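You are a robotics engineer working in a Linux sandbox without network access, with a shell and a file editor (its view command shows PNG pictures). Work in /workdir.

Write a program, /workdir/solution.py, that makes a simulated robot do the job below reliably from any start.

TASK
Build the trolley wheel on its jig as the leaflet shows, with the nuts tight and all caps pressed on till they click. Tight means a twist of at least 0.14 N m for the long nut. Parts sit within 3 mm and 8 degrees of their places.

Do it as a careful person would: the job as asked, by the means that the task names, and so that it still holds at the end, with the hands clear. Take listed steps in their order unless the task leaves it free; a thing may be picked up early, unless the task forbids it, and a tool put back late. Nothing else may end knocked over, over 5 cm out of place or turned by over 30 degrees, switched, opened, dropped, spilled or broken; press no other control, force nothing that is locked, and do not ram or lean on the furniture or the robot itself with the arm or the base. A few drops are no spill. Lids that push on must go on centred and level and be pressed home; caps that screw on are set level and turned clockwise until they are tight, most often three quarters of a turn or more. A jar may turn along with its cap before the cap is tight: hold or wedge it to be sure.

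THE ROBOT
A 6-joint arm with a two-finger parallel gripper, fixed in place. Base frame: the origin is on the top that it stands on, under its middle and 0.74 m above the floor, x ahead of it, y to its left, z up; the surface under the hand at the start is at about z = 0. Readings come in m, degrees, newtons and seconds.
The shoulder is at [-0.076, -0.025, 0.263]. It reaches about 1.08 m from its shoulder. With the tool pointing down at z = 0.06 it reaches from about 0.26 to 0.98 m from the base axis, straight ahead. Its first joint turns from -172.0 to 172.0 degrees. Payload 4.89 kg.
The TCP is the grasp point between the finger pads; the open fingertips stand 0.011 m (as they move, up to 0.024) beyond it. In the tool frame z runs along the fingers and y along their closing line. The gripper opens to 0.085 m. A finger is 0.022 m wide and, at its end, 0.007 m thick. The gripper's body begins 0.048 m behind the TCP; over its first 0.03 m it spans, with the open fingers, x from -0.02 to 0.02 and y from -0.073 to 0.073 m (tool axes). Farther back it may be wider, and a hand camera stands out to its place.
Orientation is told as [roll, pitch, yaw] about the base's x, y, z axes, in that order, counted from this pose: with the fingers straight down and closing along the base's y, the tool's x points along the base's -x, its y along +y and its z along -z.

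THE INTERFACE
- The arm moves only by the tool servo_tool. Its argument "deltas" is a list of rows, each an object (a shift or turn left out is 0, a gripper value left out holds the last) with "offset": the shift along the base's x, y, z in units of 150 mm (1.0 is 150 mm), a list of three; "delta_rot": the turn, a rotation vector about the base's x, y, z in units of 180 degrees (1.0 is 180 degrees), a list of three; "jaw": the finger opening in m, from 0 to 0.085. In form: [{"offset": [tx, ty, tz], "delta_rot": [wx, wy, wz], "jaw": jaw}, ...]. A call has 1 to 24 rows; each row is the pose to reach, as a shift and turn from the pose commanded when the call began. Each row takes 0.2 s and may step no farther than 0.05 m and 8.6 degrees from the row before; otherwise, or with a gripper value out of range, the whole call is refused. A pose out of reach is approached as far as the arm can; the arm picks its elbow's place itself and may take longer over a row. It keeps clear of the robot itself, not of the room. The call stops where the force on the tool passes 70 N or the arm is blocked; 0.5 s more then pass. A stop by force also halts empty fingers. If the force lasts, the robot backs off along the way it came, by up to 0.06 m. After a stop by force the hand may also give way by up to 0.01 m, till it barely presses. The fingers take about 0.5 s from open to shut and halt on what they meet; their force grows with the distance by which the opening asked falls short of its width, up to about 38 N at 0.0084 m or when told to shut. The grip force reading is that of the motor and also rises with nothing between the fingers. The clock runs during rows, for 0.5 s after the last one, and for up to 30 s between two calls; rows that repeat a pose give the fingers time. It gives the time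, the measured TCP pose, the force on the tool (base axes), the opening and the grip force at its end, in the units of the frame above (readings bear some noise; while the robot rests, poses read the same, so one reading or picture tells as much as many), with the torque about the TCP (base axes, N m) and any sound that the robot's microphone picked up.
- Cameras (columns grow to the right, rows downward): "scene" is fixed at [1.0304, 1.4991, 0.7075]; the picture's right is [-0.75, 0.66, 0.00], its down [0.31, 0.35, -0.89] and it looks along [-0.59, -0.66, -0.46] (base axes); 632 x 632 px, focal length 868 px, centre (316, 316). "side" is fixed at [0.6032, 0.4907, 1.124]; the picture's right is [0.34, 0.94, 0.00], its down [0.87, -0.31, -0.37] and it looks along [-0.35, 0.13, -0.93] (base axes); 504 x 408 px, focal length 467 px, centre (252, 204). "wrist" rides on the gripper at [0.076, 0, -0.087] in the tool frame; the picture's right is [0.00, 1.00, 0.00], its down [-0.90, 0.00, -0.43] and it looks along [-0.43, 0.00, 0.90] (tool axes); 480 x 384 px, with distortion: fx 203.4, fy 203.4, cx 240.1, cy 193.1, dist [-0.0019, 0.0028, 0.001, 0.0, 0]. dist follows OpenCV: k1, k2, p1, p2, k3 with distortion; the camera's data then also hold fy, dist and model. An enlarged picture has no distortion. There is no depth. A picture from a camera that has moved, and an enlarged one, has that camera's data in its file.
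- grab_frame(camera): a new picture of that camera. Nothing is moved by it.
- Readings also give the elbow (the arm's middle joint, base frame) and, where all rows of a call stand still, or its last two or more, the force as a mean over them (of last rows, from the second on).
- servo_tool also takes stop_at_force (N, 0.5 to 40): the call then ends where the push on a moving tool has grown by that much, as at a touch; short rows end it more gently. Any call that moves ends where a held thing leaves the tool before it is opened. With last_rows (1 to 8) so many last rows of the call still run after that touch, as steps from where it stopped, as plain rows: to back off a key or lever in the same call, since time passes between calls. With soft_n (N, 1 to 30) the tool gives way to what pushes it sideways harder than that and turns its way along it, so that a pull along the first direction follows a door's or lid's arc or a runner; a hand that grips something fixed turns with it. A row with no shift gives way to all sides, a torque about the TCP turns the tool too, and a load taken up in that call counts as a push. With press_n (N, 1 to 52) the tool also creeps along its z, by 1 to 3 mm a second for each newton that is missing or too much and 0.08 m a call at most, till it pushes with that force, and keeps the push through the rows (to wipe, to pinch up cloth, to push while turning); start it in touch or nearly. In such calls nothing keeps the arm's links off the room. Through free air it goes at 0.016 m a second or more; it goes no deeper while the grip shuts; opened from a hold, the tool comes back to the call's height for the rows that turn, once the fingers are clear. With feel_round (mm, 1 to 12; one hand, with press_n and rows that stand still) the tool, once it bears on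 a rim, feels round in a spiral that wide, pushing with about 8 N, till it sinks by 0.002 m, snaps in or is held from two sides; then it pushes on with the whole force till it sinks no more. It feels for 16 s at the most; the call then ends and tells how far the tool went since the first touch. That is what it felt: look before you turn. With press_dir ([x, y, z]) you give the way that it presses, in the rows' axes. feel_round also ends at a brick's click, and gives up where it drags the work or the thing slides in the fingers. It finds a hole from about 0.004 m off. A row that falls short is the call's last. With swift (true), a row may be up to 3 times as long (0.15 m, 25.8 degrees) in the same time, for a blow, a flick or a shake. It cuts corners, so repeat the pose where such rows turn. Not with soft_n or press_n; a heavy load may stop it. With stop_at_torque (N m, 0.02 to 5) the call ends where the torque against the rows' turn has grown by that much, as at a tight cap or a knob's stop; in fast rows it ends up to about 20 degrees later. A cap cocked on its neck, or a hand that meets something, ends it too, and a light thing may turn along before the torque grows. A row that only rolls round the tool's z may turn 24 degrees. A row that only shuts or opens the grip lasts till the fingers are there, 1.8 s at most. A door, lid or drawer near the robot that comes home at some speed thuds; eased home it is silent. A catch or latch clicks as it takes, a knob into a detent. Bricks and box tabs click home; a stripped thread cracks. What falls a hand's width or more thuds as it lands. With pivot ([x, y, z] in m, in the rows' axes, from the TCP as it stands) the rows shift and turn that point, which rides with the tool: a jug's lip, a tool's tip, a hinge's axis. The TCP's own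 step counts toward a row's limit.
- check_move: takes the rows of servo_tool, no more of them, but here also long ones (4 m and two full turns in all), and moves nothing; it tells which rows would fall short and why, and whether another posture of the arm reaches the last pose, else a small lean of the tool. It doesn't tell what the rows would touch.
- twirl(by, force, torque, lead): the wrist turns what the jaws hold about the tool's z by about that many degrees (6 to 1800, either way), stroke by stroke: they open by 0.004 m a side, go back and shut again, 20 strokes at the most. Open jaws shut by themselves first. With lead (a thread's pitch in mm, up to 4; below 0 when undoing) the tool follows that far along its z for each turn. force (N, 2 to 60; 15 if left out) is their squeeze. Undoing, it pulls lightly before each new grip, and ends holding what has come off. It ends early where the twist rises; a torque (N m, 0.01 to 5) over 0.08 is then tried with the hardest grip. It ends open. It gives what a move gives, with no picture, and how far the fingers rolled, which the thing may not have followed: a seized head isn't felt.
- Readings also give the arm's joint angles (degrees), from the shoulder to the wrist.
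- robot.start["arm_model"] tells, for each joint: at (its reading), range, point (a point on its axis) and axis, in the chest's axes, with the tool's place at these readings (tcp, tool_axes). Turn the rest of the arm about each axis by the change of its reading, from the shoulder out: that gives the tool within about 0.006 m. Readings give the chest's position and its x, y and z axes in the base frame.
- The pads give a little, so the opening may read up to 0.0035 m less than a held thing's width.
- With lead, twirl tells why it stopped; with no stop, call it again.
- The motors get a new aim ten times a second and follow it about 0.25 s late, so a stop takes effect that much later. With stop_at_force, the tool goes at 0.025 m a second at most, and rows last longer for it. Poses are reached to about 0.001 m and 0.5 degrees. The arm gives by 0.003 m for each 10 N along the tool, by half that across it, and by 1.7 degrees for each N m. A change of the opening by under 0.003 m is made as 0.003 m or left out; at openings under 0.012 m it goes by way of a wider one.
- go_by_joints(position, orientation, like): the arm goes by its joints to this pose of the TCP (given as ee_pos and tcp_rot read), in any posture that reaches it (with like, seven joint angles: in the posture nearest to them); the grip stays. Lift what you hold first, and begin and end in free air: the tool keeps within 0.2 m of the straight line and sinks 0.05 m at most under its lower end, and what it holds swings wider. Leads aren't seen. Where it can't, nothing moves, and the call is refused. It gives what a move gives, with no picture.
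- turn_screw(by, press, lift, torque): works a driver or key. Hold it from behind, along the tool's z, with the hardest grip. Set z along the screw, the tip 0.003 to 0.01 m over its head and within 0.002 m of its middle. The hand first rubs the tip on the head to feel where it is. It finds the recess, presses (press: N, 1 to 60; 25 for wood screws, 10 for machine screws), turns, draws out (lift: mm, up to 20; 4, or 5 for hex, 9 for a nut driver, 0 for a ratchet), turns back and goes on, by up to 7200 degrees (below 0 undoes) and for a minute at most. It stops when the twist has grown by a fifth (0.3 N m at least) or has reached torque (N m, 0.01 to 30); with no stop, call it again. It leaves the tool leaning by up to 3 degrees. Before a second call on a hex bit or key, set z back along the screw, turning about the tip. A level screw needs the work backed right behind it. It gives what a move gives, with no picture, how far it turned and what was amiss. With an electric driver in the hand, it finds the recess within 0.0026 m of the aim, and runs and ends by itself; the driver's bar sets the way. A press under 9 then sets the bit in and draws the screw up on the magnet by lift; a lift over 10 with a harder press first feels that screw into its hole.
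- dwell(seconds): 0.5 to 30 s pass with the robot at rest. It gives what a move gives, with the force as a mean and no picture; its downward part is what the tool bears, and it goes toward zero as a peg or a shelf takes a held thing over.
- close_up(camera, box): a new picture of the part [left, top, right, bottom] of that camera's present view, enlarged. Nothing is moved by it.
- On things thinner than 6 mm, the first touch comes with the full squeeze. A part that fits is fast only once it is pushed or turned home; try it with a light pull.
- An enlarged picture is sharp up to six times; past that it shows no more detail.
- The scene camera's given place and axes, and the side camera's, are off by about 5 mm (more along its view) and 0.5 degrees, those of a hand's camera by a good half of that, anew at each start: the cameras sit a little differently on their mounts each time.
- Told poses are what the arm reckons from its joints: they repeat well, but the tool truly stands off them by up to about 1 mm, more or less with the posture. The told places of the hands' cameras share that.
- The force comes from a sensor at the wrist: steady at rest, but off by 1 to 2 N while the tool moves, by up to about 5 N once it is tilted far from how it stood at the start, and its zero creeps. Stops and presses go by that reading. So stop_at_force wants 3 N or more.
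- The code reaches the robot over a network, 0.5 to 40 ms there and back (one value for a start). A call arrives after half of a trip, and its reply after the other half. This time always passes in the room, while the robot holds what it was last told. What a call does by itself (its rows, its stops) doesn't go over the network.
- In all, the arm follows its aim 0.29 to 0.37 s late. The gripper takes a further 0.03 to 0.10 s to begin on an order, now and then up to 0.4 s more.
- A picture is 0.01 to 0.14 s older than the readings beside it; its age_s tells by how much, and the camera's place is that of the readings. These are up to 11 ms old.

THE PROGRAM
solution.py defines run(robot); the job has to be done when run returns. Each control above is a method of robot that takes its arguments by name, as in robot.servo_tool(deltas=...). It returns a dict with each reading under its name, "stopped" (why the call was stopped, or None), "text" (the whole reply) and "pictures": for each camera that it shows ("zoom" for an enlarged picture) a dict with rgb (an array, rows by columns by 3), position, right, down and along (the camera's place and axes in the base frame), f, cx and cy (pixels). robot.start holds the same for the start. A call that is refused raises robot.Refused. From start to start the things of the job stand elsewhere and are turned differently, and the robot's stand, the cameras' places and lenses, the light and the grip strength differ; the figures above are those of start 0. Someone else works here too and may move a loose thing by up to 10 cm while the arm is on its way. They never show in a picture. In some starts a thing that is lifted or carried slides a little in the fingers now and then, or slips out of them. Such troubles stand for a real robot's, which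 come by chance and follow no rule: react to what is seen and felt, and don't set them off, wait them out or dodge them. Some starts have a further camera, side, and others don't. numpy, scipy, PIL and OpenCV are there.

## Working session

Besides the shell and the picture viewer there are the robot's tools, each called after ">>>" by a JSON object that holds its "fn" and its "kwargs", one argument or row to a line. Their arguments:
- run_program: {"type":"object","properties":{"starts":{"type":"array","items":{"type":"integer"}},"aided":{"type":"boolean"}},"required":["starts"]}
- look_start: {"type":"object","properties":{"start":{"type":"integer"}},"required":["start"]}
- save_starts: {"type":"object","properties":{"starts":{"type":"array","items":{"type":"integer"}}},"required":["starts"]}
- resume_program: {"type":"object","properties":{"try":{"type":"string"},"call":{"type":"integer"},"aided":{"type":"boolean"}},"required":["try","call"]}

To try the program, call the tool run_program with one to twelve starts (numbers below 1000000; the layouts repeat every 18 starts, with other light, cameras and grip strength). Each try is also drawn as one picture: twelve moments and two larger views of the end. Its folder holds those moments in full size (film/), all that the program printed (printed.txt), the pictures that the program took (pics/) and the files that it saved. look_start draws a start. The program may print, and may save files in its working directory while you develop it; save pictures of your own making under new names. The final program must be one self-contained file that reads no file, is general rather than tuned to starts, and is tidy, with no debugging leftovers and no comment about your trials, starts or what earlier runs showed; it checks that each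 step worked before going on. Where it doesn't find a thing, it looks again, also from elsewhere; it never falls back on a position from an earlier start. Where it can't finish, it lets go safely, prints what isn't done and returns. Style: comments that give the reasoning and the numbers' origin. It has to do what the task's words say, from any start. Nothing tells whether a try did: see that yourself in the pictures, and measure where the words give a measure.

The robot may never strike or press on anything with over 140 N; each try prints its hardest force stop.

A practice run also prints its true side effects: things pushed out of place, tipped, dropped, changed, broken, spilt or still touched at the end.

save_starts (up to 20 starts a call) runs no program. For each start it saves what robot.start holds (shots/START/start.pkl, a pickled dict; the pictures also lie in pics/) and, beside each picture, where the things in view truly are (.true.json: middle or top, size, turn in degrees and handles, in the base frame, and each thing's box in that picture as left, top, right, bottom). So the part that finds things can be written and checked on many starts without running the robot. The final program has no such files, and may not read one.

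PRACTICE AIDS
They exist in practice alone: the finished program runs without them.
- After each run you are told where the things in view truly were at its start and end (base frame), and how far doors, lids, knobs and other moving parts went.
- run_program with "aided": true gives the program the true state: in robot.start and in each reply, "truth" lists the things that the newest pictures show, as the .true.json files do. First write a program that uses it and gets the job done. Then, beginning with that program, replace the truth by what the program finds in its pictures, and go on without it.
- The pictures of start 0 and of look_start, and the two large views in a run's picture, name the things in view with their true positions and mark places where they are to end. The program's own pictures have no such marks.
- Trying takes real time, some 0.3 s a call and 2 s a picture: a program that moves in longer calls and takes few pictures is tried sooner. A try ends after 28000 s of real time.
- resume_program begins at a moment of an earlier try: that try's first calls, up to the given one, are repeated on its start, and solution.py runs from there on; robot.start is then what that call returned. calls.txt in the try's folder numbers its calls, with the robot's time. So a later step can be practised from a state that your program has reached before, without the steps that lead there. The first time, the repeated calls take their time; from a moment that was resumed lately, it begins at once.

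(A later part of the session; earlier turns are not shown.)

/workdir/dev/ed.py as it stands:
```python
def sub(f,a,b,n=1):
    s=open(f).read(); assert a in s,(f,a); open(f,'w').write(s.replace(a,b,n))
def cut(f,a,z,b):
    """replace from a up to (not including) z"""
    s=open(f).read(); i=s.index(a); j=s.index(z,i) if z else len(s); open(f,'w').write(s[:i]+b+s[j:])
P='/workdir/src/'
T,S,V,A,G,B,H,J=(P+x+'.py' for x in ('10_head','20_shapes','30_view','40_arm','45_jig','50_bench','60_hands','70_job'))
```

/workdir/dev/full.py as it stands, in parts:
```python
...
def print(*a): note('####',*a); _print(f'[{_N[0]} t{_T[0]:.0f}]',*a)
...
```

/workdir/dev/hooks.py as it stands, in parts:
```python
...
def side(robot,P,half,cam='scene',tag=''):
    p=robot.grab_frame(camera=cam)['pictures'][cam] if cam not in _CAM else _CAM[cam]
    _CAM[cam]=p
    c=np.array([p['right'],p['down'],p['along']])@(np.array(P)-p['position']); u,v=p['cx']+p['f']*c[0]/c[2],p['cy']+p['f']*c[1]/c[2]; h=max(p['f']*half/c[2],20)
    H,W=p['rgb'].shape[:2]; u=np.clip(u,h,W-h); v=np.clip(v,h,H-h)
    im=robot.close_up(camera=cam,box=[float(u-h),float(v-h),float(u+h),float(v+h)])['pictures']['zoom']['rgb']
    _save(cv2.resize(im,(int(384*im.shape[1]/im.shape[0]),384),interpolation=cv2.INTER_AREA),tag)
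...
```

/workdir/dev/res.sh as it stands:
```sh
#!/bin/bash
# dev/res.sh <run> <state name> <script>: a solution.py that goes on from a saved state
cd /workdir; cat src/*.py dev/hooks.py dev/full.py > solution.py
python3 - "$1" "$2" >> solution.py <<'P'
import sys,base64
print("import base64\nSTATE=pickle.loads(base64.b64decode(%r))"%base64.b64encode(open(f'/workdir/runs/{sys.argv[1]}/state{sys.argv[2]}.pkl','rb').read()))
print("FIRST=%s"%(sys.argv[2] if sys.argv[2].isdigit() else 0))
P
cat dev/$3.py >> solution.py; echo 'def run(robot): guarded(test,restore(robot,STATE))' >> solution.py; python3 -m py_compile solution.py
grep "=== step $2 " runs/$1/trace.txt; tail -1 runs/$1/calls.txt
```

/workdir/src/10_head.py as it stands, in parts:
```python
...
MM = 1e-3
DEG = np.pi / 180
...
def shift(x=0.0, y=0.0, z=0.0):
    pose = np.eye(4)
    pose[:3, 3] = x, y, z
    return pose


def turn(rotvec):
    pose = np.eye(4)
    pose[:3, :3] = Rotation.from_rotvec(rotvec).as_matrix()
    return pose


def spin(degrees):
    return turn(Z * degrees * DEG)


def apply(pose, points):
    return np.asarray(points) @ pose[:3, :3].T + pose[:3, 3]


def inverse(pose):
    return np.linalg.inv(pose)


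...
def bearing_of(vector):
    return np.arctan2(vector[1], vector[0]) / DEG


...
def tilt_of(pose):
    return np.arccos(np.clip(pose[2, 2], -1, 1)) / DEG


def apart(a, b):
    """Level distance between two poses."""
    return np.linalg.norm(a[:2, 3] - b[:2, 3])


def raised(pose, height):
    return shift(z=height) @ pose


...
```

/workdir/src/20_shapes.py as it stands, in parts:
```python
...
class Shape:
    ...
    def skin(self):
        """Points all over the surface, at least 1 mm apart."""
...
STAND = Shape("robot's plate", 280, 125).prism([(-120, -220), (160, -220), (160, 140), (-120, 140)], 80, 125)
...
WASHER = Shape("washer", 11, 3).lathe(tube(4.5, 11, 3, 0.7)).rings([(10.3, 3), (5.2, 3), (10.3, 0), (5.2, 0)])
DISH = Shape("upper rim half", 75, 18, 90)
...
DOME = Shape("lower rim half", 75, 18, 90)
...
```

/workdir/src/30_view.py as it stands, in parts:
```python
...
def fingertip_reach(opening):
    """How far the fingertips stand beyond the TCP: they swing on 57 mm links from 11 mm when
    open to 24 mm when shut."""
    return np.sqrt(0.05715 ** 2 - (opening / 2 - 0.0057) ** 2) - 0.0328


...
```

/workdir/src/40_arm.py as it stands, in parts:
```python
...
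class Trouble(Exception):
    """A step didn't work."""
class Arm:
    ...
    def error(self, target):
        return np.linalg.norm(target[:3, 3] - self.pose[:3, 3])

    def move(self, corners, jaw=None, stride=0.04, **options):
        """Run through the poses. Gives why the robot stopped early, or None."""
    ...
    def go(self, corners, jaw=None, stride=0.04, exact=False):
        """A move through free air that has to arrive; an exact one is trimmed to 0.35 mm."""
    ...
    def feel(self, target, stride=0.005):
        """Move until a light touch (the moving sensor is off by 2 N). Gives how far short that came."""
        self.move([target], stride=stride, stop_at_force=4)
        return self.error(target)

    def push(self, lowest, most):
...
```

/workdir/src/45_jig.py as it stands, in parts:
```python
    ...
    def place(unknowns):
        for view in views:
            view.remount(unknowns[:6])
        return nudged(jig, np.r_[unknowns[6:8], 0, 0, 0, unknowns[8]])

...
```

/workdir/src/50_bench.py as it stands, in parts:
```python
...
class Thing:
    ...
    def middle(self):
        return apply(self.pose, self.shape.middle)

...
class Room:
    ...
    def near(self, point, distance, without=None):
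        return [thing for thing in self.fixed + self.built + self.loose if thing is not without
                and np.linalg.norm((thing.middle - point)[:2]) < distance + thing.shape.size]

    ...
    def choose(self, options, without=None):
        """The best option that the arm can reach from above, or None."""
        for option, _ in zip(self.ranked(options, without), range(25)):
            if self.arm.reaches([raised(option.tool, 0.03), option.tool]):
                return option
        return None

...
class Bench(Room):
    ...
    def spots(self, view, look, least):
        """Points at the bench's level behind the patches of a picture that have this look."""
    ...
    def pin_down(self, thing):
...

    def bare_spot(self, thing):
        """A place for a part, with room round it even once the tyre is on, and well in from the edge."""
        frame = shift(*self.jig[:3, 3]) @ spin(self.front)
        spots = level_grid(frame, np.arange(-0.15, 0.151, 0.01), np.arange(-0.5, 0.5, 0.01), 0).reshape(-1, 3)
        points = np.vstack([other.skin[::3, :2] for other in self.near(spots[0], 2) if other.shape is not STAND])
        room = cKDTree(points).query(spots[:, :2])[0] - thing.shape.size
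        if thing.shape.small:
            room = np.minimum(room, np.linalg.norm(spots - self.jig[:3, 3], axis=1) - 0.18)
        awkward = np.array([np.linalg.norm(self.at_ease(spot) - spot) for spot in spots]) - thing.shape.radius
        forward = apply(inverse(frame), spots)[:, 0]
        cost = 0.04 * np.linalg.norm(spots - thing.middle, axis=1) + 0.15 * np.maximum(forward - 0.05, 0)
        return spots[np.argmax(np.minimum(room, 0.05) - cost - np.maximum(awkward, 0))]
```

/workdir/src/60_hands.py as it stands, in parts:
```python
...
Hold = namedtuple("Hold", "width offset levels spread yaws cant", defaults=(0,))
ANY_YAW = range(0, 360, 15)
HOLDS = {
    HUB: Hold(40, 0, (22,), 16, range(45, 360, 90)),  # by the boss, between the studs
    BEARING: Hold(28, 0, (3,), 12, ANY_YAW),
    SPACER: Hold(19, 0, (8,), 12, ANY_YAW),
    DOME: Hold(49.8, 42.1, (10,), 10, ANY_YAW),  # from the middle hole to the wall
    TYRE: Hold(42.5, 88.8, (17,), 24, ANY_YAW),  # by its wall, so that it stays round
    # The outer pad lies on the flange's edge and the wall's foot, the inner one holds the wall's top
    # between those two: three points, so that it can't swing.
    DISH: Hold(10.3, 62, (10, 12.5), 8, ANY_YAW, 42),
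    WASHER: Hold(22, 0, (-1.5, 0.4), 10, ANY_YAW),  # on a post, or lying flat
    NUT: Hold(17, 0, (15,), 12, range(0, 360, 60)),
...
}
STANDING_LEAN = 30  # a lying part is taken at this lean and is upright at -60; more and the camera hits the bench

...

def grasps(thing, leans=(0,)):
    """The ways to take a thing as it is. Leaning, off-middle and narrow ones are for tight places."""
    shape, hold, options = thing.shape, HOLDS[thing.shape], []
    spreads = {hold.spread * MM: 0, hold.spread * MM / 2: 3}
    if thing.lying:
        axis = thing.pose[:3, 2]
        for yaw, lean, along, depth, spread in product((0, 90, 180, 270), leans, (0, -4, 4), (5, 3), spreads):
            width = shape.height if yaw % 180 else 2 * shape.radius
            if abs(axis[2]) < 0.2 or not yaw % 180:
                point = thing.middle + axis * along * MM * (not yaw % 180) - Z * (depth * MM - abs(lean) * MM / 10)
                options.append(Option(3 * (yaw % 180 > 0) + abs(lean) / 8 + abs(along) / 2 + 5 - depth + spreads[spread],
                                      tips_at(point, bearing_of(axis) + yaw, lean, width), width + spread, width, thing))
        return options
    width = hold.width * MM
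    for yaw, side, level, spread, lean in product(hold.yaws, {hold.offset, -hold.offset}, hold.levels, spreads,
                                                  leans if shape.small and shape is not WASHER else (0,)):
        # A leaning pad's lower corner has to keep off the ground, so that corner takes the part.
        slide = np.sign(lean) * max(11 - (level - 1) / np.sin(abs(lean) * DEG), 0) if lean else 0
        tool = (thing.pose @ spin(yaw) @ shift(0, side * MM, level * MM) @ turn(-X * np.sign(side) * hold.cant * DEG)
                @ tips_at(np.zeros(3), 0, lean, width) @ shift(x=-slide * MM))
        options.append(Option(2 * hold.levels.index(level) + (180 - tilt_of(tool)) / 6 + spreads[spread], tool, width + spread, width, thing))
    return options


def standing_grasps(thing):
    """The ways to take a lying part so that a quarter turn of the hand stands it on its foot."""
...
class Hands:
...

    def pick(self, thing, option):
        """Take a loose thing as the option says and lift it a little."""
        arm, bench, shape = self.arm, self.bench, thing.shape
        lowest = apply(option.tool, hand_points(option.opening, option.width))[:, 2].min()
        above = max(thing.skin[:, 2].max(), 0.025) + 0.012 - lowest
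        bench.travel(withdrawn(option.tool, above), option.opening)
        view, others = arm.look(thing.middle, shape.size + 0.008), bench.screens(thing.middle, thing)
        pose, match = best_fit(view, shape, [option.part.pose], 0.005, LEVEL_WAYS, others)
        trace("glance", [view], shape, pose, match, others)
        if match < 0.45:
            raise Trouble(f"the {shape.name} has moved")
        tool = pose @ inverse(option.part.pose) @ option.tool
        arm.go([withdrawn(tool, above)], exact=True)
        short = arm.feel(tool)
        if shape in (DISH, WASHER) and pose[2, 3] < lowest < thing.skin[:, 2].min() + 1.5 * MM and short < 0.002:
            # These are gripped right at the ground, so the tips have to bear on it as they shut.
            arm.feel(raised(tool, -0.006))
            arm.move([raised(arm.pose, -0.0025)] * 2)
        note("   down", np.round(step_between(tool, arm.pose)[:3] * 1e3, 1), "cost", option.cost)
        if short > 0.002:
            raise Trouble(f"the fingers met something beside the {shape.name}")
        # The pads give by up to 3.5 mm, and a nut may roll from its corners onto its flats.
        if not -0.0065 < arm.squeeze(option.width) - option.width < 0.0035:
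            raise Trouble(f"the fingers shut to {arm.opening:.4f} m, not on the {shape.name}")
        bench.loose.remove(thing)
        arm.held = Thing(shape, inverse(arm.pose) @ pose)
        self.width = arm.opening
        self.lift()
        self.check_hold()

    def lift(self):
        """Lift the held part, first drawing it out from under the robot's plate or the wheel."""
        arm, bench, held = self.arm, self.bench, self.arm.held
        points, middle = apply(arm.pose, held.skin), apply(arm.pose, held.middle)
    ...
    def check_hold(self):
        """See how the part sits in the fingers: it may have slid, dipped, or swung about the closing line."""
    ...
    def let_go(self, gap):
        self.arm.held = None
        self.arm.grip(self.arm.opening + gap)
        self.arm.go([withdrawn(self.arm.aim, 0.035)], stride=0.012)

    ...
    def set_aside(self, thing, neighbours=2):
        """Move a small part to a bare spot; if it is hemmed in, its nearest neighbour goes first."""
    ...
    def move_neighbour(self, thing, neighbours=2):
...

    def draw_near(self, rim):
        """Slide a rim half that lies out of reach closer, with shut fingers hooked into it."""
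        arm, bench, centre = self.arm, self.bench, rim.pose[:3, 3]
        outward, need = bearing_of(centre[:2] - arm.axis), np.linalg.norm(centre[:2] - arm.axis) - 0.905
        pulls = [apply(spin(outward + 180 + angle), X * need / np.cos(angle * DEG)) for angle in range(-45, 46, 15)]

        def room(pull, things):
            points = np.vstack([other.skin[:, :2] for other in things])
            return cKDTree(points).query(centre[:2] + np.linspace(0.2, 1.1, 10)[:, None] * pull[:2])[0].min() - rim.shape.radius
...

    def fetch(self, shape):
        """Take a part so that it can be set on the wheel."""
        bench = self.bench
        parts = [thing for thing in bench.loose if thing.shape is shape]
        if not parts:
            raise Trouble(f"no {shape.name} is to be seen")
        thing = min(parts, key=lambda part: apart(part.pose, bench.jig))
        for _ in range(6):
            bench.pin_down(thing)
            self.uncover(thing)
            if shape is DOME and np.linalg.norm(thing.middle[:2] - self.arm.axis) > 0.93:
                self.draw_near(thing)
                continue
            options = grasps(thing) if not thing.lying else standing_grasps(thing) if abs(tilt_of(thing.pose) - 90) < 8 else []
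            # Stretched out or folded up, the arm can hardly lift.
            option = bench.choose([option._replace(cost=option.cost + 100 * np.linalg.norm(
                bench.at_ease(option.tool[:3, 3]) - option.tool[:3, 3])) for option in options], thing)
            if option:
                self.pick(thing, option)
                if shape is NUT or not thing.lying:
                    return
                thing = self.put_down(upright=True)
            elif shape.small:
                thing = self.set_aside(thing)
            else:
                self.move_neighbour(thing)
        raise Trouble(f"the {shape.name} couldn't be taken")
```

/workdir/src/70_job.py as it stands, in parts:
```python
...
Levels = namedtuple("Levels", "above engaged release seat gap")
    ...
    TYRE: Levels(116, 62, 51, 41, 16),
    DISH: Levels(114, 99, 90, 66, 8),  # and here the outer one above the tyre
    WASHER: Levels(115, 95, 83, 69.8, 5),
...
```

View /workdir/tmp/a.png

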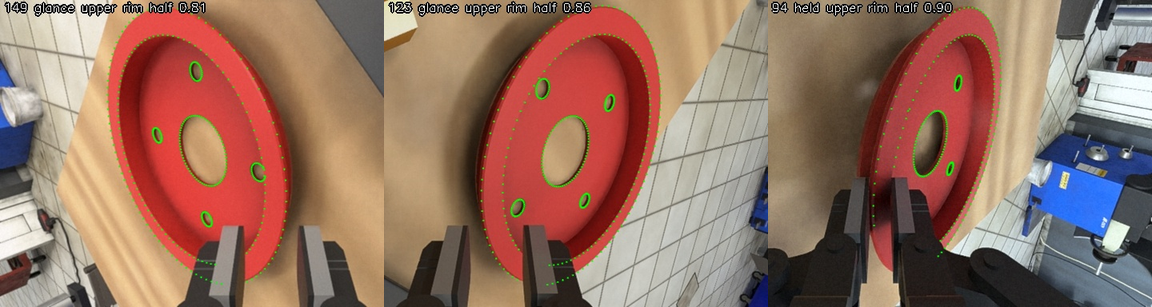

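```bash
cd /workdir/dev && python3 - <<'E'
from ed import *
sub(A,'''        """Move until a light touch (the moving sensor is off by 2 N). Gives how far short that came."""
        self.move([target], stride=stride, stop_at_force=4)
        return self.error(target)
''','''        """Move until a light touch (the moving sensor is off by 2 N). Gives how far short that came."""
        return self.error(target) if self.move([target], stride=stride, stop_at_force=4) else 0.0
''')
cut(H,"    # The outer pad lies on the flange's edge","    WASHER: Hold(",'''    # From the middle hole to the flange, 18 mm higher: closing along that slope, it needs little friction.
    DISH: Hold(60.5, 47.3, (2, 3, 4, 5, 6), 8, ANY_YAW, -17),
''')
sub(H,"STANDING_LEAN = 30","WALL_PINCH = Hold(12.5, 65, (10,), 10, ANY_YAW, 25)  # bears only half of the dish: it would swing\nSTANDING_LEAN = 30")
sub(H,"def grasps(thing, leans=(0,)):","def grasps(thing, leans=(0,), hold=None):")
sub(H,"shape, hold, options = thing.shape, HOLDS[thing.shape], []","shape, hold, options = thing.shape, hold or HOLDS[thing.shape], []")
sub(H,"leans if shape.small and shape is not WASHER else (0,)):","(0,) if shape is WASHER else leans):")
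sub(H,'''    def pick(self, thing, option):
        """Take a loose thing as the option says and lift it a little."""''','''    def grasp(self, thing, option):
        """Shut the fingers on a loose thing as the option says."""''')
sub(H,"if shape in (DISH, WASHER) and pose[2, 3] < lowest < thing.skin[:, 2].min() + 1.5 * MM and short < 0.002:","if shape in (DISH, WASHER) and -MM < lowest - thing.skin[:, 2].min() < 1.5 * MM and short < 0.002:")
sub(H,'''        self.width = arm.opening
        self.lift()
        self.check_hold()
''','''        self.width = arm.opening

    def pick(self, thing, option):
        self.grasp(thing, option)
        self.lift()
        self.check_hold()
''')
cut(H,"    def draw_near(self, rim):","    def fetch(self",'''    def prop_up(self, dish):
        """Lying flat, the dish offers a finger in its hole only 3 mm. So one side is lifted and
        drawn onto the rack's edge, while the other slides on the bench."""
        arm, bench = self.arm, self.bench
        end, inward, lane = bench.lane(dish)
        for other in list(bench.loose):
            if other.shape.small and other in bench.loose and any(
                    apart(shift(*other.middle), place.pose) < DISH.radius + other.shape.size + 0.004 for place in lane):
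                bench.pin_down(other)
                self.set_aside(other)
        option = bench.choose([option for option in grasps(dish, hold=WALL_PINCH)
                               if (option.tool[:3, 3] - dish.middle) @ inward > 0.072], dish)
        if option is None:
            raise Trouble(f"the fingers can't get at the {DISH.name}")
        self.grasp(dish, option)
        centre = (arm.pose @ arm.held.pose)[:3, 3]
        heel = centre - inward * 0.064
        tipped = shift(*heel) @ turn(np.cross(inward, Z) * 9 * DEG) @ shift(*-heel) @ arm.aim
        arm.go([tipped, shift(*(end - centre)[:2]) @ tipped], stride=0.01)
        dish.pose = arm.pose @ arm.held.pose
        self.let_go(0.012)
        bench.loose.append(dish)

''')
cut(H,"            if shape is DOME and np.linalg.norm","            # Stretched out or folded",'''            # Far out, only a leaning hand can still lift.
            far = np.linalg.norm(thing.middle[:2] - self.arm.axis) > 0.95
            options = (grasps(thing, (25 * far,)) if not thing.lying
                       else standing_grasps(thing) if abs(tilt_of(thing.pose) - 90) < 8 else [])
''')
sub(H,'''            else:
                self.move_neighbour(thing)
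        raise''','''            elif shape is DISH and tilt_of(thing.pose) < 4:
                self.prop_up(thing)
            else:
                self.move_neighbour(thing)
        raise''')
sub(B,"    def bare_spot(self, thing):",'''    def lane(self, dish):
        """Where the dish is best drawn onto the rack, its middle 20 mm short of the edge; the
        direction onto the rack there; and the dish at places along the way."""
        rack, lanes = self.fixed[2], []
        hurdles = np.vstack([thing.skin for thing in self.near(rack.middle, 1, dish) if not thing.shape.small])
        hurdles = cKDTree(hurdles[(hurdles[:, 2] > 0.01) & (hurdles[:, 2] < 0.1), :2])
        for (yaw, edge), along in product(((0, 0.0675), (90, 0.093), (270, 0.093)), np.arange(-0.04, 0.041, 0.01)):
            end = rack.pose @ spin(yaw) @ shift(edge + 0.02, along)
            places = np.linspace(dish.pose[:3, 3] * [1, 1, 0], end[:3, 3], 12)
            blocked = max(DISH.radius + 0.008 - hurdles.query(places[3:, :2])[0].min(), 0)
            lanes.append((20 * blocked + apart(dish.pose, end) + abs(along) / 2, end[:3, 3], -end[:3, 0],
                          [Thing(DISH, shift(*place)) for place in places]))
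        return min(lanes, key=lambda lane: lane[0])[1:]

    def bare_spot(self, thing):''')
sub(B,"        points = np.vstack([other.skin[::3, :2] for other in self.near(spots[0], 2) if other.shape is not STAND])",
'''        lanes = [place for other in self.loose if other.shape is DISH for place in self.lane(other)[2]]
        points = np.vstack([other.skin[::3, :2] for other in self.near(spots[0], 2) + lanes if other.shape is not STAND])''')
sub(J,"DISH: Levels(114, 99, 90, 66, 8),  # and here the outer one above the tyre","DISH: Levels(116, 103, 96, 66, 7),  # and here above the pin")
E
cat > exp20.py <<'E'
def test(job):
    b,h,arm=job.bench,job.hands,job.arm
    t=[x for x in b.loose if x.shape is DISH][0]
    b.pin_down(t); h.prop_up(t)
    for g in (17,10,0,20):
        b.pin_down(t)
        w=57.8*np.cos(g*DEG)+(18*np.sin(g*DEG)); mid=np.array([17.2,0])+w/2*np.array([np.cos(g*DEG),np.sin(g*DEG)])
        hold=Hold(w,mid[0]+4*np.sin(g*DEG),tuple(mid[1]-np.arange(7,1,-.5)),8,ANY_YAW,-g)
        o=b.choose(grasps(t,hold=hold),t)
        loc=apply(inverse(t.pose)@o.tool,[0,0,fingertip_reach(o.width)])*1e3
        h.grasp(t,o); p=arm.aim
        print('cant',g,'depth',round(mid[1]-loc[2],1),'dir',round(bearing_of(o.tool[:3,3]-t.middle)),'w',arm.opening)
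        try:
            arm.go([raised(p,0.014)],stride=0.012); h.check_hold()
            side(arm.robot,arm.tips,0.09,tag=f'cant {g}')
            for k in range(3):
                arm.go([raised(p,0.02),shift(0.03,0.02,0.014)@p,raised(p,0.02),shift(-0.03,0.02,0.014)@p,raised(p,0.014)]*2); h.check_hold()
            arm.feel(raised(p,0.001))
        except Trouble as e: print(e)
        h.let_go(0.008); b.loose.append(t)
E
cd ..; dev/res.sh 036_start6 6 exp20
```

```text
=== step 6 upper rim half clock 752 call 561
1303 1830.3 s servo_tool
```

>>> {"fn": "resume_program", "kwargs": {
  "try": "036_start6",
  "call": 561
}}

```text
start 6: the program ran to its end; ended at 985 s after 163 calls; force stops 0; side effects: none; picture: runs/037_start6/film.png
truly, at the start (base frame, m): 
truly, at the end (base frame, m): studded hub middle [0.2, 0.5, 0.077], turned -180.0 degrees; sealed bearing middle [0.2, 0.5, 0.056], turned 111.0 degrees; sealed bearing middle [0.2, 0.5, 0.082], turned -61.0 degrees; spacer tube middle [0.2, 0.5, 0.069], turned -1.0 degrees; rim half middle [0.2, 0.499, 0.058], turned 90.0 degrees; rim half middle [0.296, 0.79, 0.015], turned 150.0 degrees; solid tyre middle [0.2, 0.499, 0.067], turned 165.0 degrees; flat washer middle [0.367, 0.653, 0.019], turned 90.0 degrees; flat washer middle [0.319, 0.653, 0.019], turned 90.0 degrees; flat washer middle [0.271, 0.653, 0.019], turned 90.0 degrees; flat washer middle [0.223, 0.653, 0.019], turned 90.0 degrees; long nut middle [0.388, 0.601, 0.009], turned -138.0 degrees; stud cap middle [0.16, 0.711, 0.009], turned -66.0 degrees; long nut middle [0.131, 0.76, 0.009], turned 127.0 degrees; stud cap middle [0.301, 0.29, 0.009], turned 99.0 degrees; long nut middle [0.068, 0.54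, 0.009], turned 49.0 degrees
[11 t857] cant 17 depth 1.5 dir 87 w 0.0597
[19 t897] cant 10 depth 2.0 dir 87 w 0.0588
[27 t934] cant 0 depth 3.5 dir 177 w 0.0568
[29 t940] the upper rim half slipped out of the fingers
[32 t972] cant 20 depth 2.0 dir -90 w 0.0592
[37 t985] finished
```

```bash
cd /workdir && wc -l src/*.py && cat dev/exp20.py && ls
```

```text
   91 src/10_head.py
  192 src/20_shapes.py
  183 src/30_view.py
  172 src/40_arm.py
  110 src/45_jig.py
  384 src/50_bench.py
  297 src/60_hands.py
  297 src/70_job.py
 1726 total
def test(job):
    b,h,arm=job.bench,job.hands,job.arm
    t=[x for x in b.loose if x.shape is DISH][0]
    b.pin_down(t); h.prop_up(t)
    for g in (17,10,0,20):
        b.pin_down(t)
        w=57.8*np.cos(g*DEG)+(18*np.sin(g*DEG)); mid=np.array([17.2,0])+w/2*np.array([np.cos(g*DEG),np.sin(g*DEG)])
        hold=Hold(w,mid[0]+4*np.sin(g*DEG),tuple(mid[1]-np.arange(7,1,-.5)),8,ANY_YAW,-g)
        o=b.choose(grasps(t,hold=hold),t)
        loc=apply(inverse(t.pose)@o.tool,[0,0,fingertip_reach(o.width)])*1e3
        h.grasp(t,o); p=arm.aim
        print('cant',g,'depth',round(mid[1]-loc[2],1),'dir',round(bearing_of(o.tool[:3,3]-t.middle)),'w',arm.opening)
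        try:
            arm.go([raised(p,0.014)],stride=0.012); h.check_hold()
            side(arm.robot,arm.tips,0.09,tag=f'cant {g}')
            for k in range(3):
                arm.go([raised(p,0.02),shift(0.03,0.02,0.014)@p,raised(p,0.02),shift(-0.03,0.02,0.014)@p,raised(p,0.014)]*2); h.check_hold()
            arm.feel(raised(p,0.001))
        except Trouble as e: print(e)
        h.let_go(0.008); b.loose.append(t)
__pycache__
dev
old
pics
runs
shots
solution.py
src
start0
tmp
```

```bash
cd /workdir && cat runs/037_start6/trace.txt | cut -c1-220 | head -70; ls runs/037_start6 runs/037_start6/*/ | head -80
```

```text
  [0] inspect upper rim half [289.8, 948.3, 0.0] yaw 12.8 tilt 0.0 m=0.98  t=1
  [2] inspect stud cap [220.8, 831.0, 0.0] yaw 0.0 tilt 0.0 m=0.90  t=2
  [4] glance stud cap [220.8, 830.8, 0.0] yaw 0.1 tilt 0.0 m=0.97  t=2
   down [-0.1 -0.2  0. ] cost 2.8459121400222404e-07
  [5] held stud cap [221.4, 831.0, 28.3] yaw 0.1 tilt 0.7 m=0.92  t=2
   held d [-0.4 -0.1 -0.6] rot [-0.4 -0.6 -0. ] w 16.8
  [6] held stud cap [299.5, 290.1, 29.1] yaw -44.6 tilt 2.7 m=0.82  t=2
   held d [ 0.7 -0.2  0.1] rot [ 0.  -2.6 -0. ] w 16.8
  [7] glance upper rim half [289.5, 948.5, 0.0] yaw 12.6 tilt 0.0 m=0.95  t=2
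   down [ 0.2 -0.3 -2.9] cost 4.166666666666671
  [8] inspect upper rim half [297.4, 786.8, 5.7] yaw -258.2 tilt 5.0 m=1.00  t=5
  [10] glance upper rim half [297.3, 787.1, 5.7] yaw -258.0 tilt 5.0 m=0.93  t=5
   down [ 0.2  0.3 -2.6] cost 23.992306092408896
#### cant 17 depth 1.5 dir 87 w 0.0597
  [11] held upper rim half [297.5, 787.4, 14.2] yaw -257.9 tilt 4.7 m=0.90  t=5
   held d [-0.5  0.5  0.3] rot [ 0.4 -0.3 -0.2] w 59.7
  [13] held upper rim half [297.3, 787.6, 15.5] yaw -258.1 tilt 5.4 m=0.93  t=6
   held d [ 0.5 -0.2  0. ] rot [ 0.  -0.1  0.1] w 59.7
  [14] held upper rim half [297.0, 788.2, 16.0] yaw -258.0 tilt 5.6 m=0.91  t=6
   held d [-0.2  0.1 -0.1] rot [0.  0.  0.1] w 59.7
  [15] held upper rim half [297.3, 787.4, 15.3] yaw -257.9 tilt 5.5 m=0.92  t=6
   held d [-0.2 -0.2  0. ] rot [-0.1 -0.  -0.1] w 59.7
  [16] inspect upper rim half [297.5, 787.3, 5.0] yaw -257.9 tilt 5.2 m=1.00  t=8
  [18] glance upper rim half [297.8, 787.1, 5.0] yaw -258.0 tilt 5.2 m=0.89  t=9
   down [-0.5  0.3 -2.5] cost 20.812277565935045
#### cant 10 depth 2.0 dir 87 w 0.0588
  [19] held upper rim half [298.2, 787.4, 13.5] yaw -257.9 tilt 4.5 m=0.95  t=9
   held d [ 0.6 -0.4 -0.3] rot [-0.2 -0.2 -0.1] w 58.8
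  [21] held upper rim half [297.5, 787.6, 15.6] yaw -257.8 tilt 5.1 m=0.93  t=9
   held d [ 0.2 -0.  -0.1] rot [-0.1  0.  -0.1] w 58.8
  [22] held upper rim half [297.2, 787.5, 14.9] yaw -257.8 tilt 5.1 m=0.92  t=9
   held d [-0.1  0.1  0.1] rot [ 0.  -0.   0.1] w 58.8
  [23] held upper rim half [297.9, 787.8, 14.8] yaw -258.2 tilt 5.1 m=0.94  t=9
   held d [-0.2  0.1 -0.2] rot [ 0.1  0.1 -0.1] w 58.8
  [24] inspect upper rim half [297.3, 787.6, 5.1] yaw 12.4 tilt 5.2 m=1.00  t=12
  [26] glance upper rim half [297.5, 787.2, 5.1] yaw 12.5 tilt 5.2 m=0.95  t=12
   down [ 0.   0.1 -2.1] cost 14.863226507391849
#### cant 0 depth 3.5 dir 177 w 0.0568
  [27] held upper rim half [295.6, 786.6, 12.3] yaw 14.9 tilt 11.2 m=0.87  t=12
   held d [-0.5  0.5  3.3] rot [-7.5  3.2 -2.2] w 54.4
#### the upper rim half slipped out of the fingers
  [29] inspect upper rim half [296.9, 788.0, 5.2] yaw -255.5 tilt 5.2 m=1.00  t=15
  [31] glance upper rim half [296.9, 787.7, 5.2] yaw -255.5 tilt 5.2 m=0.91  t=16
   down [-0.1  1.4 -3.8] cost 24.191871897533755
#### cant 20 depth 2.0 dir -90 w 0.0592
  [32] held upper rim half [296.4, 788.1, 15.9] yaw -255.1 tilt 5.0 m=0.93  t=16
   held d [ 0.4  1.6 -1.5] rot [-0.5 -0.3 -0.3] w 59.2
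  [34] held upper rim half [296.2, 789.6, 17.6] yaw -254.9 tilt 4.6 m=0.91  t=16
   held d [-0.1 -0.   0. ] rot [-0.1  0.2 -0.3] w 59.2
  [35] held upper rim half [296.2, 790.0, 17.2] yaw -255.0 tilt 4.6 m=0.92  t=16
   held d [-0.1  0.2  0.2] rot [ 0.  -0.1  0.2] w 59.2
  [36] held upper rim half [296.3, 789.5, 17.3] yaw -254.9 tilt 4.3 m=0.90  t=16
   held d [ 0.2 -0.6 -0.3] rot [-0.1  0.  -0.2] w 59.2
#### finished
runs/037_start6:
calls.txt
film
film.png
log.pkl
moves.txt
pics
printed.txt
solution.py
state_end.pkl
trace.txt
v000.jpg
v001.jpg
v002.jpg
v003.jpg
v004.jpg
v005.jpg
v006.jpg
v007.jpg
v008.jpg
v009.jpg
v010.jpg
v011.jpg
v012.jpg
v013.jpg
v014.jpg
v015.jpg
v016.jpg
v017.jpg
v018.jpg
v019.jpg
v020.jpg
v021.jpg
v022.jpg
v023.jpg
v024.jpg
v025.jpg
v026.jpg
v027.jpg
v028.jpg
v029.jpg
v030.jpg
v031.jpg
v032.jpg
v033.jpg
v034.jpg
v035.jpg
v036.jpg

runs/037_start6/film/:
00_0s.png
01_37s.png
02_78s.png
03_118s.png
04_175s.png
05_251s.png
06_312s.png
07_434s.png
08_607s.png
09_750s.png
10_858s.png
11_985s.png

runs/037_start6/pics/:
612_zoom.json
612_zoom.png
613_wrist.json
613_wrist.png
617_zoom.json
617_zoom.png
621_zoom.json
621_zoom.png
624_zoom.json
624_zoom.png
628_zoom.json
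628_zoom.png
631_zoom.json
631_zoom.png
641_zoom.json
641_zoom.png
```

```bash
cd /workdir && cat src/10_head.py src/20_shapes.py
```

```text
"""Build the trolley wheel on its jig."""
import heapq
from collections import namedtuple
from contextlib import suppress
from functools import cached_property
from itertools import product

import cv2
import numpy as np
from scipy.ndimage import binary_erosion
from scipy.optimize import least_squares
from scipy.spatial import cKDTree
from scipy.spatial.transform import Rotation

MM = 1e-3
DEG = np.pi / 180
X, Y, Z = np.eye(3)


# ---------------------------------------------------------------- poses (4 x 4 matrices)

def shift(x=0.0, y=0.0, z=0.0):
    pose = np.eye(4)
    pose[:3, 3] = x, y, z
    return pose


def turn(rotvec):
    pose = np.eye(4)
    pose[:3, :3] = Rotation.from_rotvec(rotvec).as_matrix()
    return pose


def spin(degrees):
    return turn(Z * degrees * DEG)


def apply(pose, points):
    return np.asarray(points) @ pose[:3, :3].T + pose[:3, 3]


def inverse(pose):
    return np.linalg.inv(pose)


def rotvec_of(pose):
    return Rotation.from_matrix(pose[:3, :3]).as_rotvec()


def nudged(pose, step):
    """The pose shifted by step[:3] and turned about its own origin by step[3:], in base axes."""
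    return shift(*(pose[:3, 3] + step[:3])) @ turn(step[3:]) @ shift(*-pose[:3, 3]) @ pose


def step_between(start, end):
    return np.r_[end[:3, 3] - start[:3, 3], rotvec_of(end @ inverse(start))]


def wrap(angle, period=360.0):
    return (angle + period / 2) % period - period / 2


def bearing_of(vector):
    return np.arctan2(vector[1], vector[0]) / DEG


def yaw_of(pose):
    return bearing_of(pose[:3, 1]) - 90


def tilt_of(pose):
    return np.arccos(np.clip(pose[2, 2], -1, 1)) / DEG


def apart(a, b):
    """Level distance between two poses."""
    return np.linalg.norm(a[:2, 3] - b[:2, 3])


def raised(pose, height):
    return shift(z=height) @ pose


TOOL_DOWN = np.diag([-1.0, 1.0, -1.0, 1.0])


def tool_pose(point, yaw, lean=0.0):
    """The fingers point down and, with a lean above 0, ahead: away from the camera's side."""
    return shift(*point) @ spin(yaw) @ turn(-Y * lean * DEG) @ TOOL_DOWN


# ---------------------------------------------------------------- the parts' shapes

class Shape:
    """A thing as the edges that a camera sees of it and as solids that hide edges or are in the way.

    Sizes are given in mm. The origin is the middle of the foot and z is the thing's axis.
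    """
    CELL = 0.1  # mm, the grid on which a solid's section is drawn

    def __init__(self, name, radius, height, symmetry=0):
        self.name, self.radius, self.height = name, radius * MM, height * MM
        self.symmetry = symmetry  # degrees after which it looks the same; 0 if it is round
        self.middle = np.array([0, 0, self.height / 2])
        self.size = np.hypot(self.radius, self.height / 2)
        self.small = self.size < 0.03
        self.points, self.tangents = np.zeros((0, 3)), np.zeros((0, 3))
        self.folds = np.zeros((0, 2, 3))  # a soft edge's two face normals; zero for a sharp one
        self.flanks, self.solids = np.zeros((0, 6)), []

    def _edge(self, points, tangents, folds=0.0):
        self.points = np.vstack([self.points, points * MM])
        self.tangents = np.vstack([self.tangents, tangents])
        self.folds = np.vstack([self.folds, np.broadcast_to(folds, (len(points), 2, 3))])

    def _section(self, polygon):
        cell = max(self.CELL, np.ptp(polygon) / 1500)
        low = polygon.min(0) - 2 * cell
        corners = np.round((polygon - low) / cell).astype(np.int32)
        grid = cv2.fillPoly(np.zeros(corners.max(0)[::-1] + 3, np.uint8), [corners], 1)
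        grid = cv2.erode(grid, np.ones((3, 3), np.uint8)) > 0

        def contains(a, b):
            col = np.clip((a / MM - low[0]) / cell + 0.5, 0, grid.shape[1] - 1).astype(int)
            row = np.clip((b / MM - low[1]) / cell + 0.5, 0, grid.shape[0] - 1).astype(int)
            return grid[row, col]
        return contains

    def rings(self, circles, at=((0, 0),), faces=((0, 0), (0, 0))):
        """Circular edges, each as (radius, height)."""
        for x, y in at:
            for radius, z in circles:
                out = np.pad(circle_of(1, int(np.clip(16 * radius ** 0.5, 24, 96))), ((0, 0), (0, 1)))
                folds = np.stack([outward * out + up * Z for outward, up in faces], 1)
                self._edge([x, y, z] + radius * out, np.cross(Z, out), folds)
        return self

    def lathe(self, profile, at=((0, 0),)):
        """A turned solid from its (radius, height) profile."""
        contains = self._section(np.array(profile, float))
        for x, y in at:
            self.solids.append(lambda p, x=x * MM, y=y * MM:
                               contains(np.hypot(p[..., 0] - x, p[..., 1] - y), p[..., 2]))
        return self

    def outline(self, profile, at=((0, 0),)):
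        """A smooth stretch of a profile, which shows as an edge only where it turns out of sight."""
        profile = np.array(profile, float)
        runs = np.diff(profile, axis=0)
        lengths = np.linalg.norm(runs, axis=1)
        normals = runs[:, ::-1] * [1, -1] / lengths[:, None]
        for start, run, length, normal in zip(profile, runs, lengths, normals):
            count = int(np.clip(length, 1, 10))
            for radius, z in start + run * (np.arange(count)[:, None] + 0.5) / count:
                self.flanks = np.vstack([self.flanks, *([*np.array([x, y, radius, z]) * MM, *normal] for x, y in at)])
        for corner, before, after in zip(profile[1:], normals, normals[1:]):
            self.rings([corner], at, (before, after))
        return self

    def line(self, a, b, count):
        a, b = np.array(a, float), np.array(b, float)
        along = np.linspace(0.12, 0.88, count)[:, None]
        self._edge(a + along * (b - a), np.tile((b - a) / np.linalg.norm(b - a), (count, 1)))

    def prism(self, polygon, bottom, top, levels=(), uprights=0, count=8):
        """An extruded solid, with edges round it at these levels."""
        polygon = np.array(polygon, float)
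        contains = self._section(polygon)
        self.solids.append(lambda p: contains(p[..., 0], p[..., 1])
                           & (p[..., 2] > (bottom + 0.1) * MM) & (p[..., 2] < (top - 0.1) * MM))
        for a, b in zip(polygon, np.roll(polygon, 1, 0)):
            for z in levels:
                self.line([*a, z], [*b, z], count)
            if uprights:
                self.line([*a, bottom], [*a, top], uprights)
        return self

    def contains(self, points):
        inside = np.linalg.norm(points - self.middle, axis=-1) < self.size
        near = points[inside]
        inside[inside] = np.any([solid(near) for solid in self.solids], axis=0)
        return inside

    @cached_property
    def skin(self):
        """Points all over the surface, at least 1 mm apart."""
        step = max(MM, self.size / 45)
        across = np.arange(-self.radius, self.radius + step, step)
        up = np.arange(self.height - 0.3 * MM, 0, -step)
        grid = np.stack(np.meshgrid(across, across, up), -1)
        solid = self.contains(grid)
        return grid[solid & ~binary_erosion(solid)]

    def edges(self, eye):
        """Edge points and their directions for an eye at this place in the thing's own frame."""
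        facing = np.einsum("pfk,pk->pf", self.folds, eye - self.points)
        seen = facing.prod(1) <= 0
        points, tangents = [self.points[seen]], [self.tangents[seen]]
        # A flank's silhouette is where its normal is square to the line of sight.
        x, y, radius, z, out, up = self.flanks.T
        with np.errstate(divide="ignore", invalid="ignore"):
            cosine = (out * radius - up * (eye[2] - z)) / (out * np.hypot(eye[0] - x, eye[1] - y))
        seen = np.abs(cosine) < 1
        for side in (1, -1):
            angle = np.arctan2(eye[1] - y, eye[0] - x) + side * np.arccos(np.clip(cosine, -1, 1))
            point = np.c_[x + radius * np.cos(angle), y + radius * np.sin(angle), z][seen]
            tangent = np.cross(np.c_[out * np.cos(angle), out * np.sin(angle), up][seen], point - eye)
            points.append(point)
            tangents.append(tangent / np.linalg.norm(tangent, axis=1, keepdims=True))
        return np.vstack(points), np.vstack(tangents)


def circle_of(radius, count):
    angles = np.linspace(0, 2 * np.pi, count, endpoint=False)
    return radius * np.c_[np.cos(angles), np.sin(angles)]


def rectangle(x, y):
    return [(-x, -y), (x, -y), (x, y), (-x, y)]


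def tube(inner, outer, height, chamfer):
    return [(inner + chamfer, 0), (outer - chamfer, 0), (outer, chamfer), (outer, height - chamfer),
            (outer - chamfer, height), (inner + chamfer, height), (inner, height - chamfer), (inner, chamfer)]


# All sizes come from circles and lines fitted to calibrated close-ups of the things.
STUDS = circle_of(44, 4)

JIG = Shape("jig", 85, 93, 90)
for _quarter in range(4):  # the yellow blocks; the slots between them lie along x and y
    _block = [(30, -16.3, 0), (45.7, -30.2, 0), (55, 0, 0), (45.7, 30.2, 0), (30, 16.3, 0)]
    JIG.prism(apply(spin(45 + 90 * _quarter), _block)[:, :2], 44, 54.5, [54.5])
JIG.prism(circle_of(83.5, 4), 0, 13).lathe([(0, 0), (30, 0), (30, 36), (56, 36), (56, 44), (0, 44)])
JIG.lathe([(0, 44), (6, 44), (6, 90.5), (4.4, 93), (0, 93)]).rings([(4.4, 93)])

RACK = Shape("washer rack", 115, 24, 180).prism(rectangle(67.5, 93), 0, 8, [8], count=20)
RACK.lathe([(0, 8), (7, 8), (7, 17), (4, 17), (4, 24), (0, 24)], [(-45.5, y) for y in (-73, -25, 23, 71)])

STAND = Shape("robot's plate", 280, 125).prism([(-120, -220), (160, -220), (160, 140), (-120, 140)], 80, 125)

# The room that the leaflet may take up: its foot is along x and it leans back by 31 degrees.
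LEAFLET = Shape("leaflet", 500, 300)
LEAFLET.solids.append(lambda p: (np.abs(p[..., 0]) < 0.36) & (p[..., 1] > 0.6 * p[..., 2]) & (p[..., 1] < 0.25))

HUB = Shape("hub", 56, 61, 90)
HUB.lathe([(6.2, 6), (20, 6), (20, 11), (56, 11), (56, 17), (55.4, 17.6), (20, 17.6), (20, 38.8), (18.8, 40),
           (15.4, 40), (14.2, 38.8), (14.2, 6.5), (6.2, 6.5)]).rings([(55.4, 17.6), (18.8, 40), (15.4, 40)])
HUB.lathe([(0, 17), (4, 17), (4, 59.5), (3, 61), (0, 61)], STUDS).outline([(4, 30), (4, 59)], STUDS)
HUB.rings([(3, 61)], STUDS)

BEARING = Shape("bearing", 14, 8).lathe(tube(6.1, 14, 8, 0.6))
BEARING.rings([(radius, z) for face in (0, 8) for radius, z in
               ((13.4, face), (12.3, face), (11.6, abs(face - 0.9)), (8.4, abs(face - 0.9)), (7.7, face), (6.8, face))])

SPACER = Shape("spacer", 9.5, 18).lathe(tube(6.3, 9.5, 18, 0.7)).outline([(9.5, 1), (9.5, 17)])
SPACER.rings([(8.8, 18), (7, 18), (9.5, 17.3), (9.5, 0.7), (8.8, 0), (7, 0)])

WASHER = Shape("washer", 11, 3).lathe(tube(4.5, 11, 3, 0.7)).rings([(10.3, 3), (5.2, 3), (10.3, 0), (5.2, 0)])

DISH = Shape("upper rim half", 75, 18, 90)
DISH.lathe([(20.4, 0), (64, 0), (65.7, 2), (65.7, 15), (74, 15), (75, 16), (75, 18), (62.5, 18), (62.5, 3), (20.4, 3)])
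DISH.rings([(20.4, 3), (62.5, 18), (74.7, 18)]).rings([(4.75, 3)], STUDS)

DOME = Shape("lower rim half", 75, 18, 90)
DOME.lathe([(20.4, 18), (64.4, 18), (67, 15.2), (67, 3), (75, 3), (75, 0), (63, 0), (63, 15), (20.4, 15)])
DOME.rings([(20.4, 18), (64.4, 18), (74.7, 3)]).rings([(4.75, 18)], STUDS)

_TYRE = [(78.9, 44), (76.3, 40), (69.5, 40), (67.7, 38), (67.5, 12), (69.5, 10), (76.3, 10), (78.9, 6), (88.5, 0),
         (102, 5.5), (107.2, 13.5), (110, 25), (107.2, 36.5), (102, 44.5), (88.5, 50), (78.9, 44)]
TYRE = Shape("tyre", 110, 50).lathe(_TYRE).outline(_TYRE).rings([(76.3, 40), (78.9, 44), (67.7, 38)])

NUT = Shape("long nut", 9.8, 24, 60).prism(circle_of(17 / 3 ** 0.5, 6), 0, 24, [0, 24], 12)
NUT.rings([(4.3, 24), (4.3, 0)])

_CAP = [(8.5, 0.3)] + [(8.5 * np.cos(t), 11.7 + 5.5 * np.sin(t)) for t in np.linspace(0, np.pi / 2, 9)]
STUD_CAP = Shape("stud cap", 8.5, 17.2).lathe([(0, 0), (8.5, 0), *_CAP]).outline(_CAP).rings([(8.5, 0.3), (8.5, 8.7)])

_DOME = [(22.4 * t, 24 - 3.8 * t ** 2) for t in np.linspace(1, 0, 6)]
HUB_CAP = Shape("hub cap", 23.7, 24).lathe([(0, 0), (23.7, 0), (23.7, 17), *_DOME]).outline([(23.7, 1), (23.7, 17)])
HUB_CAP.rings([(23.7, 0.3), (23.7, 17), (22.4, 20.2)])
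```

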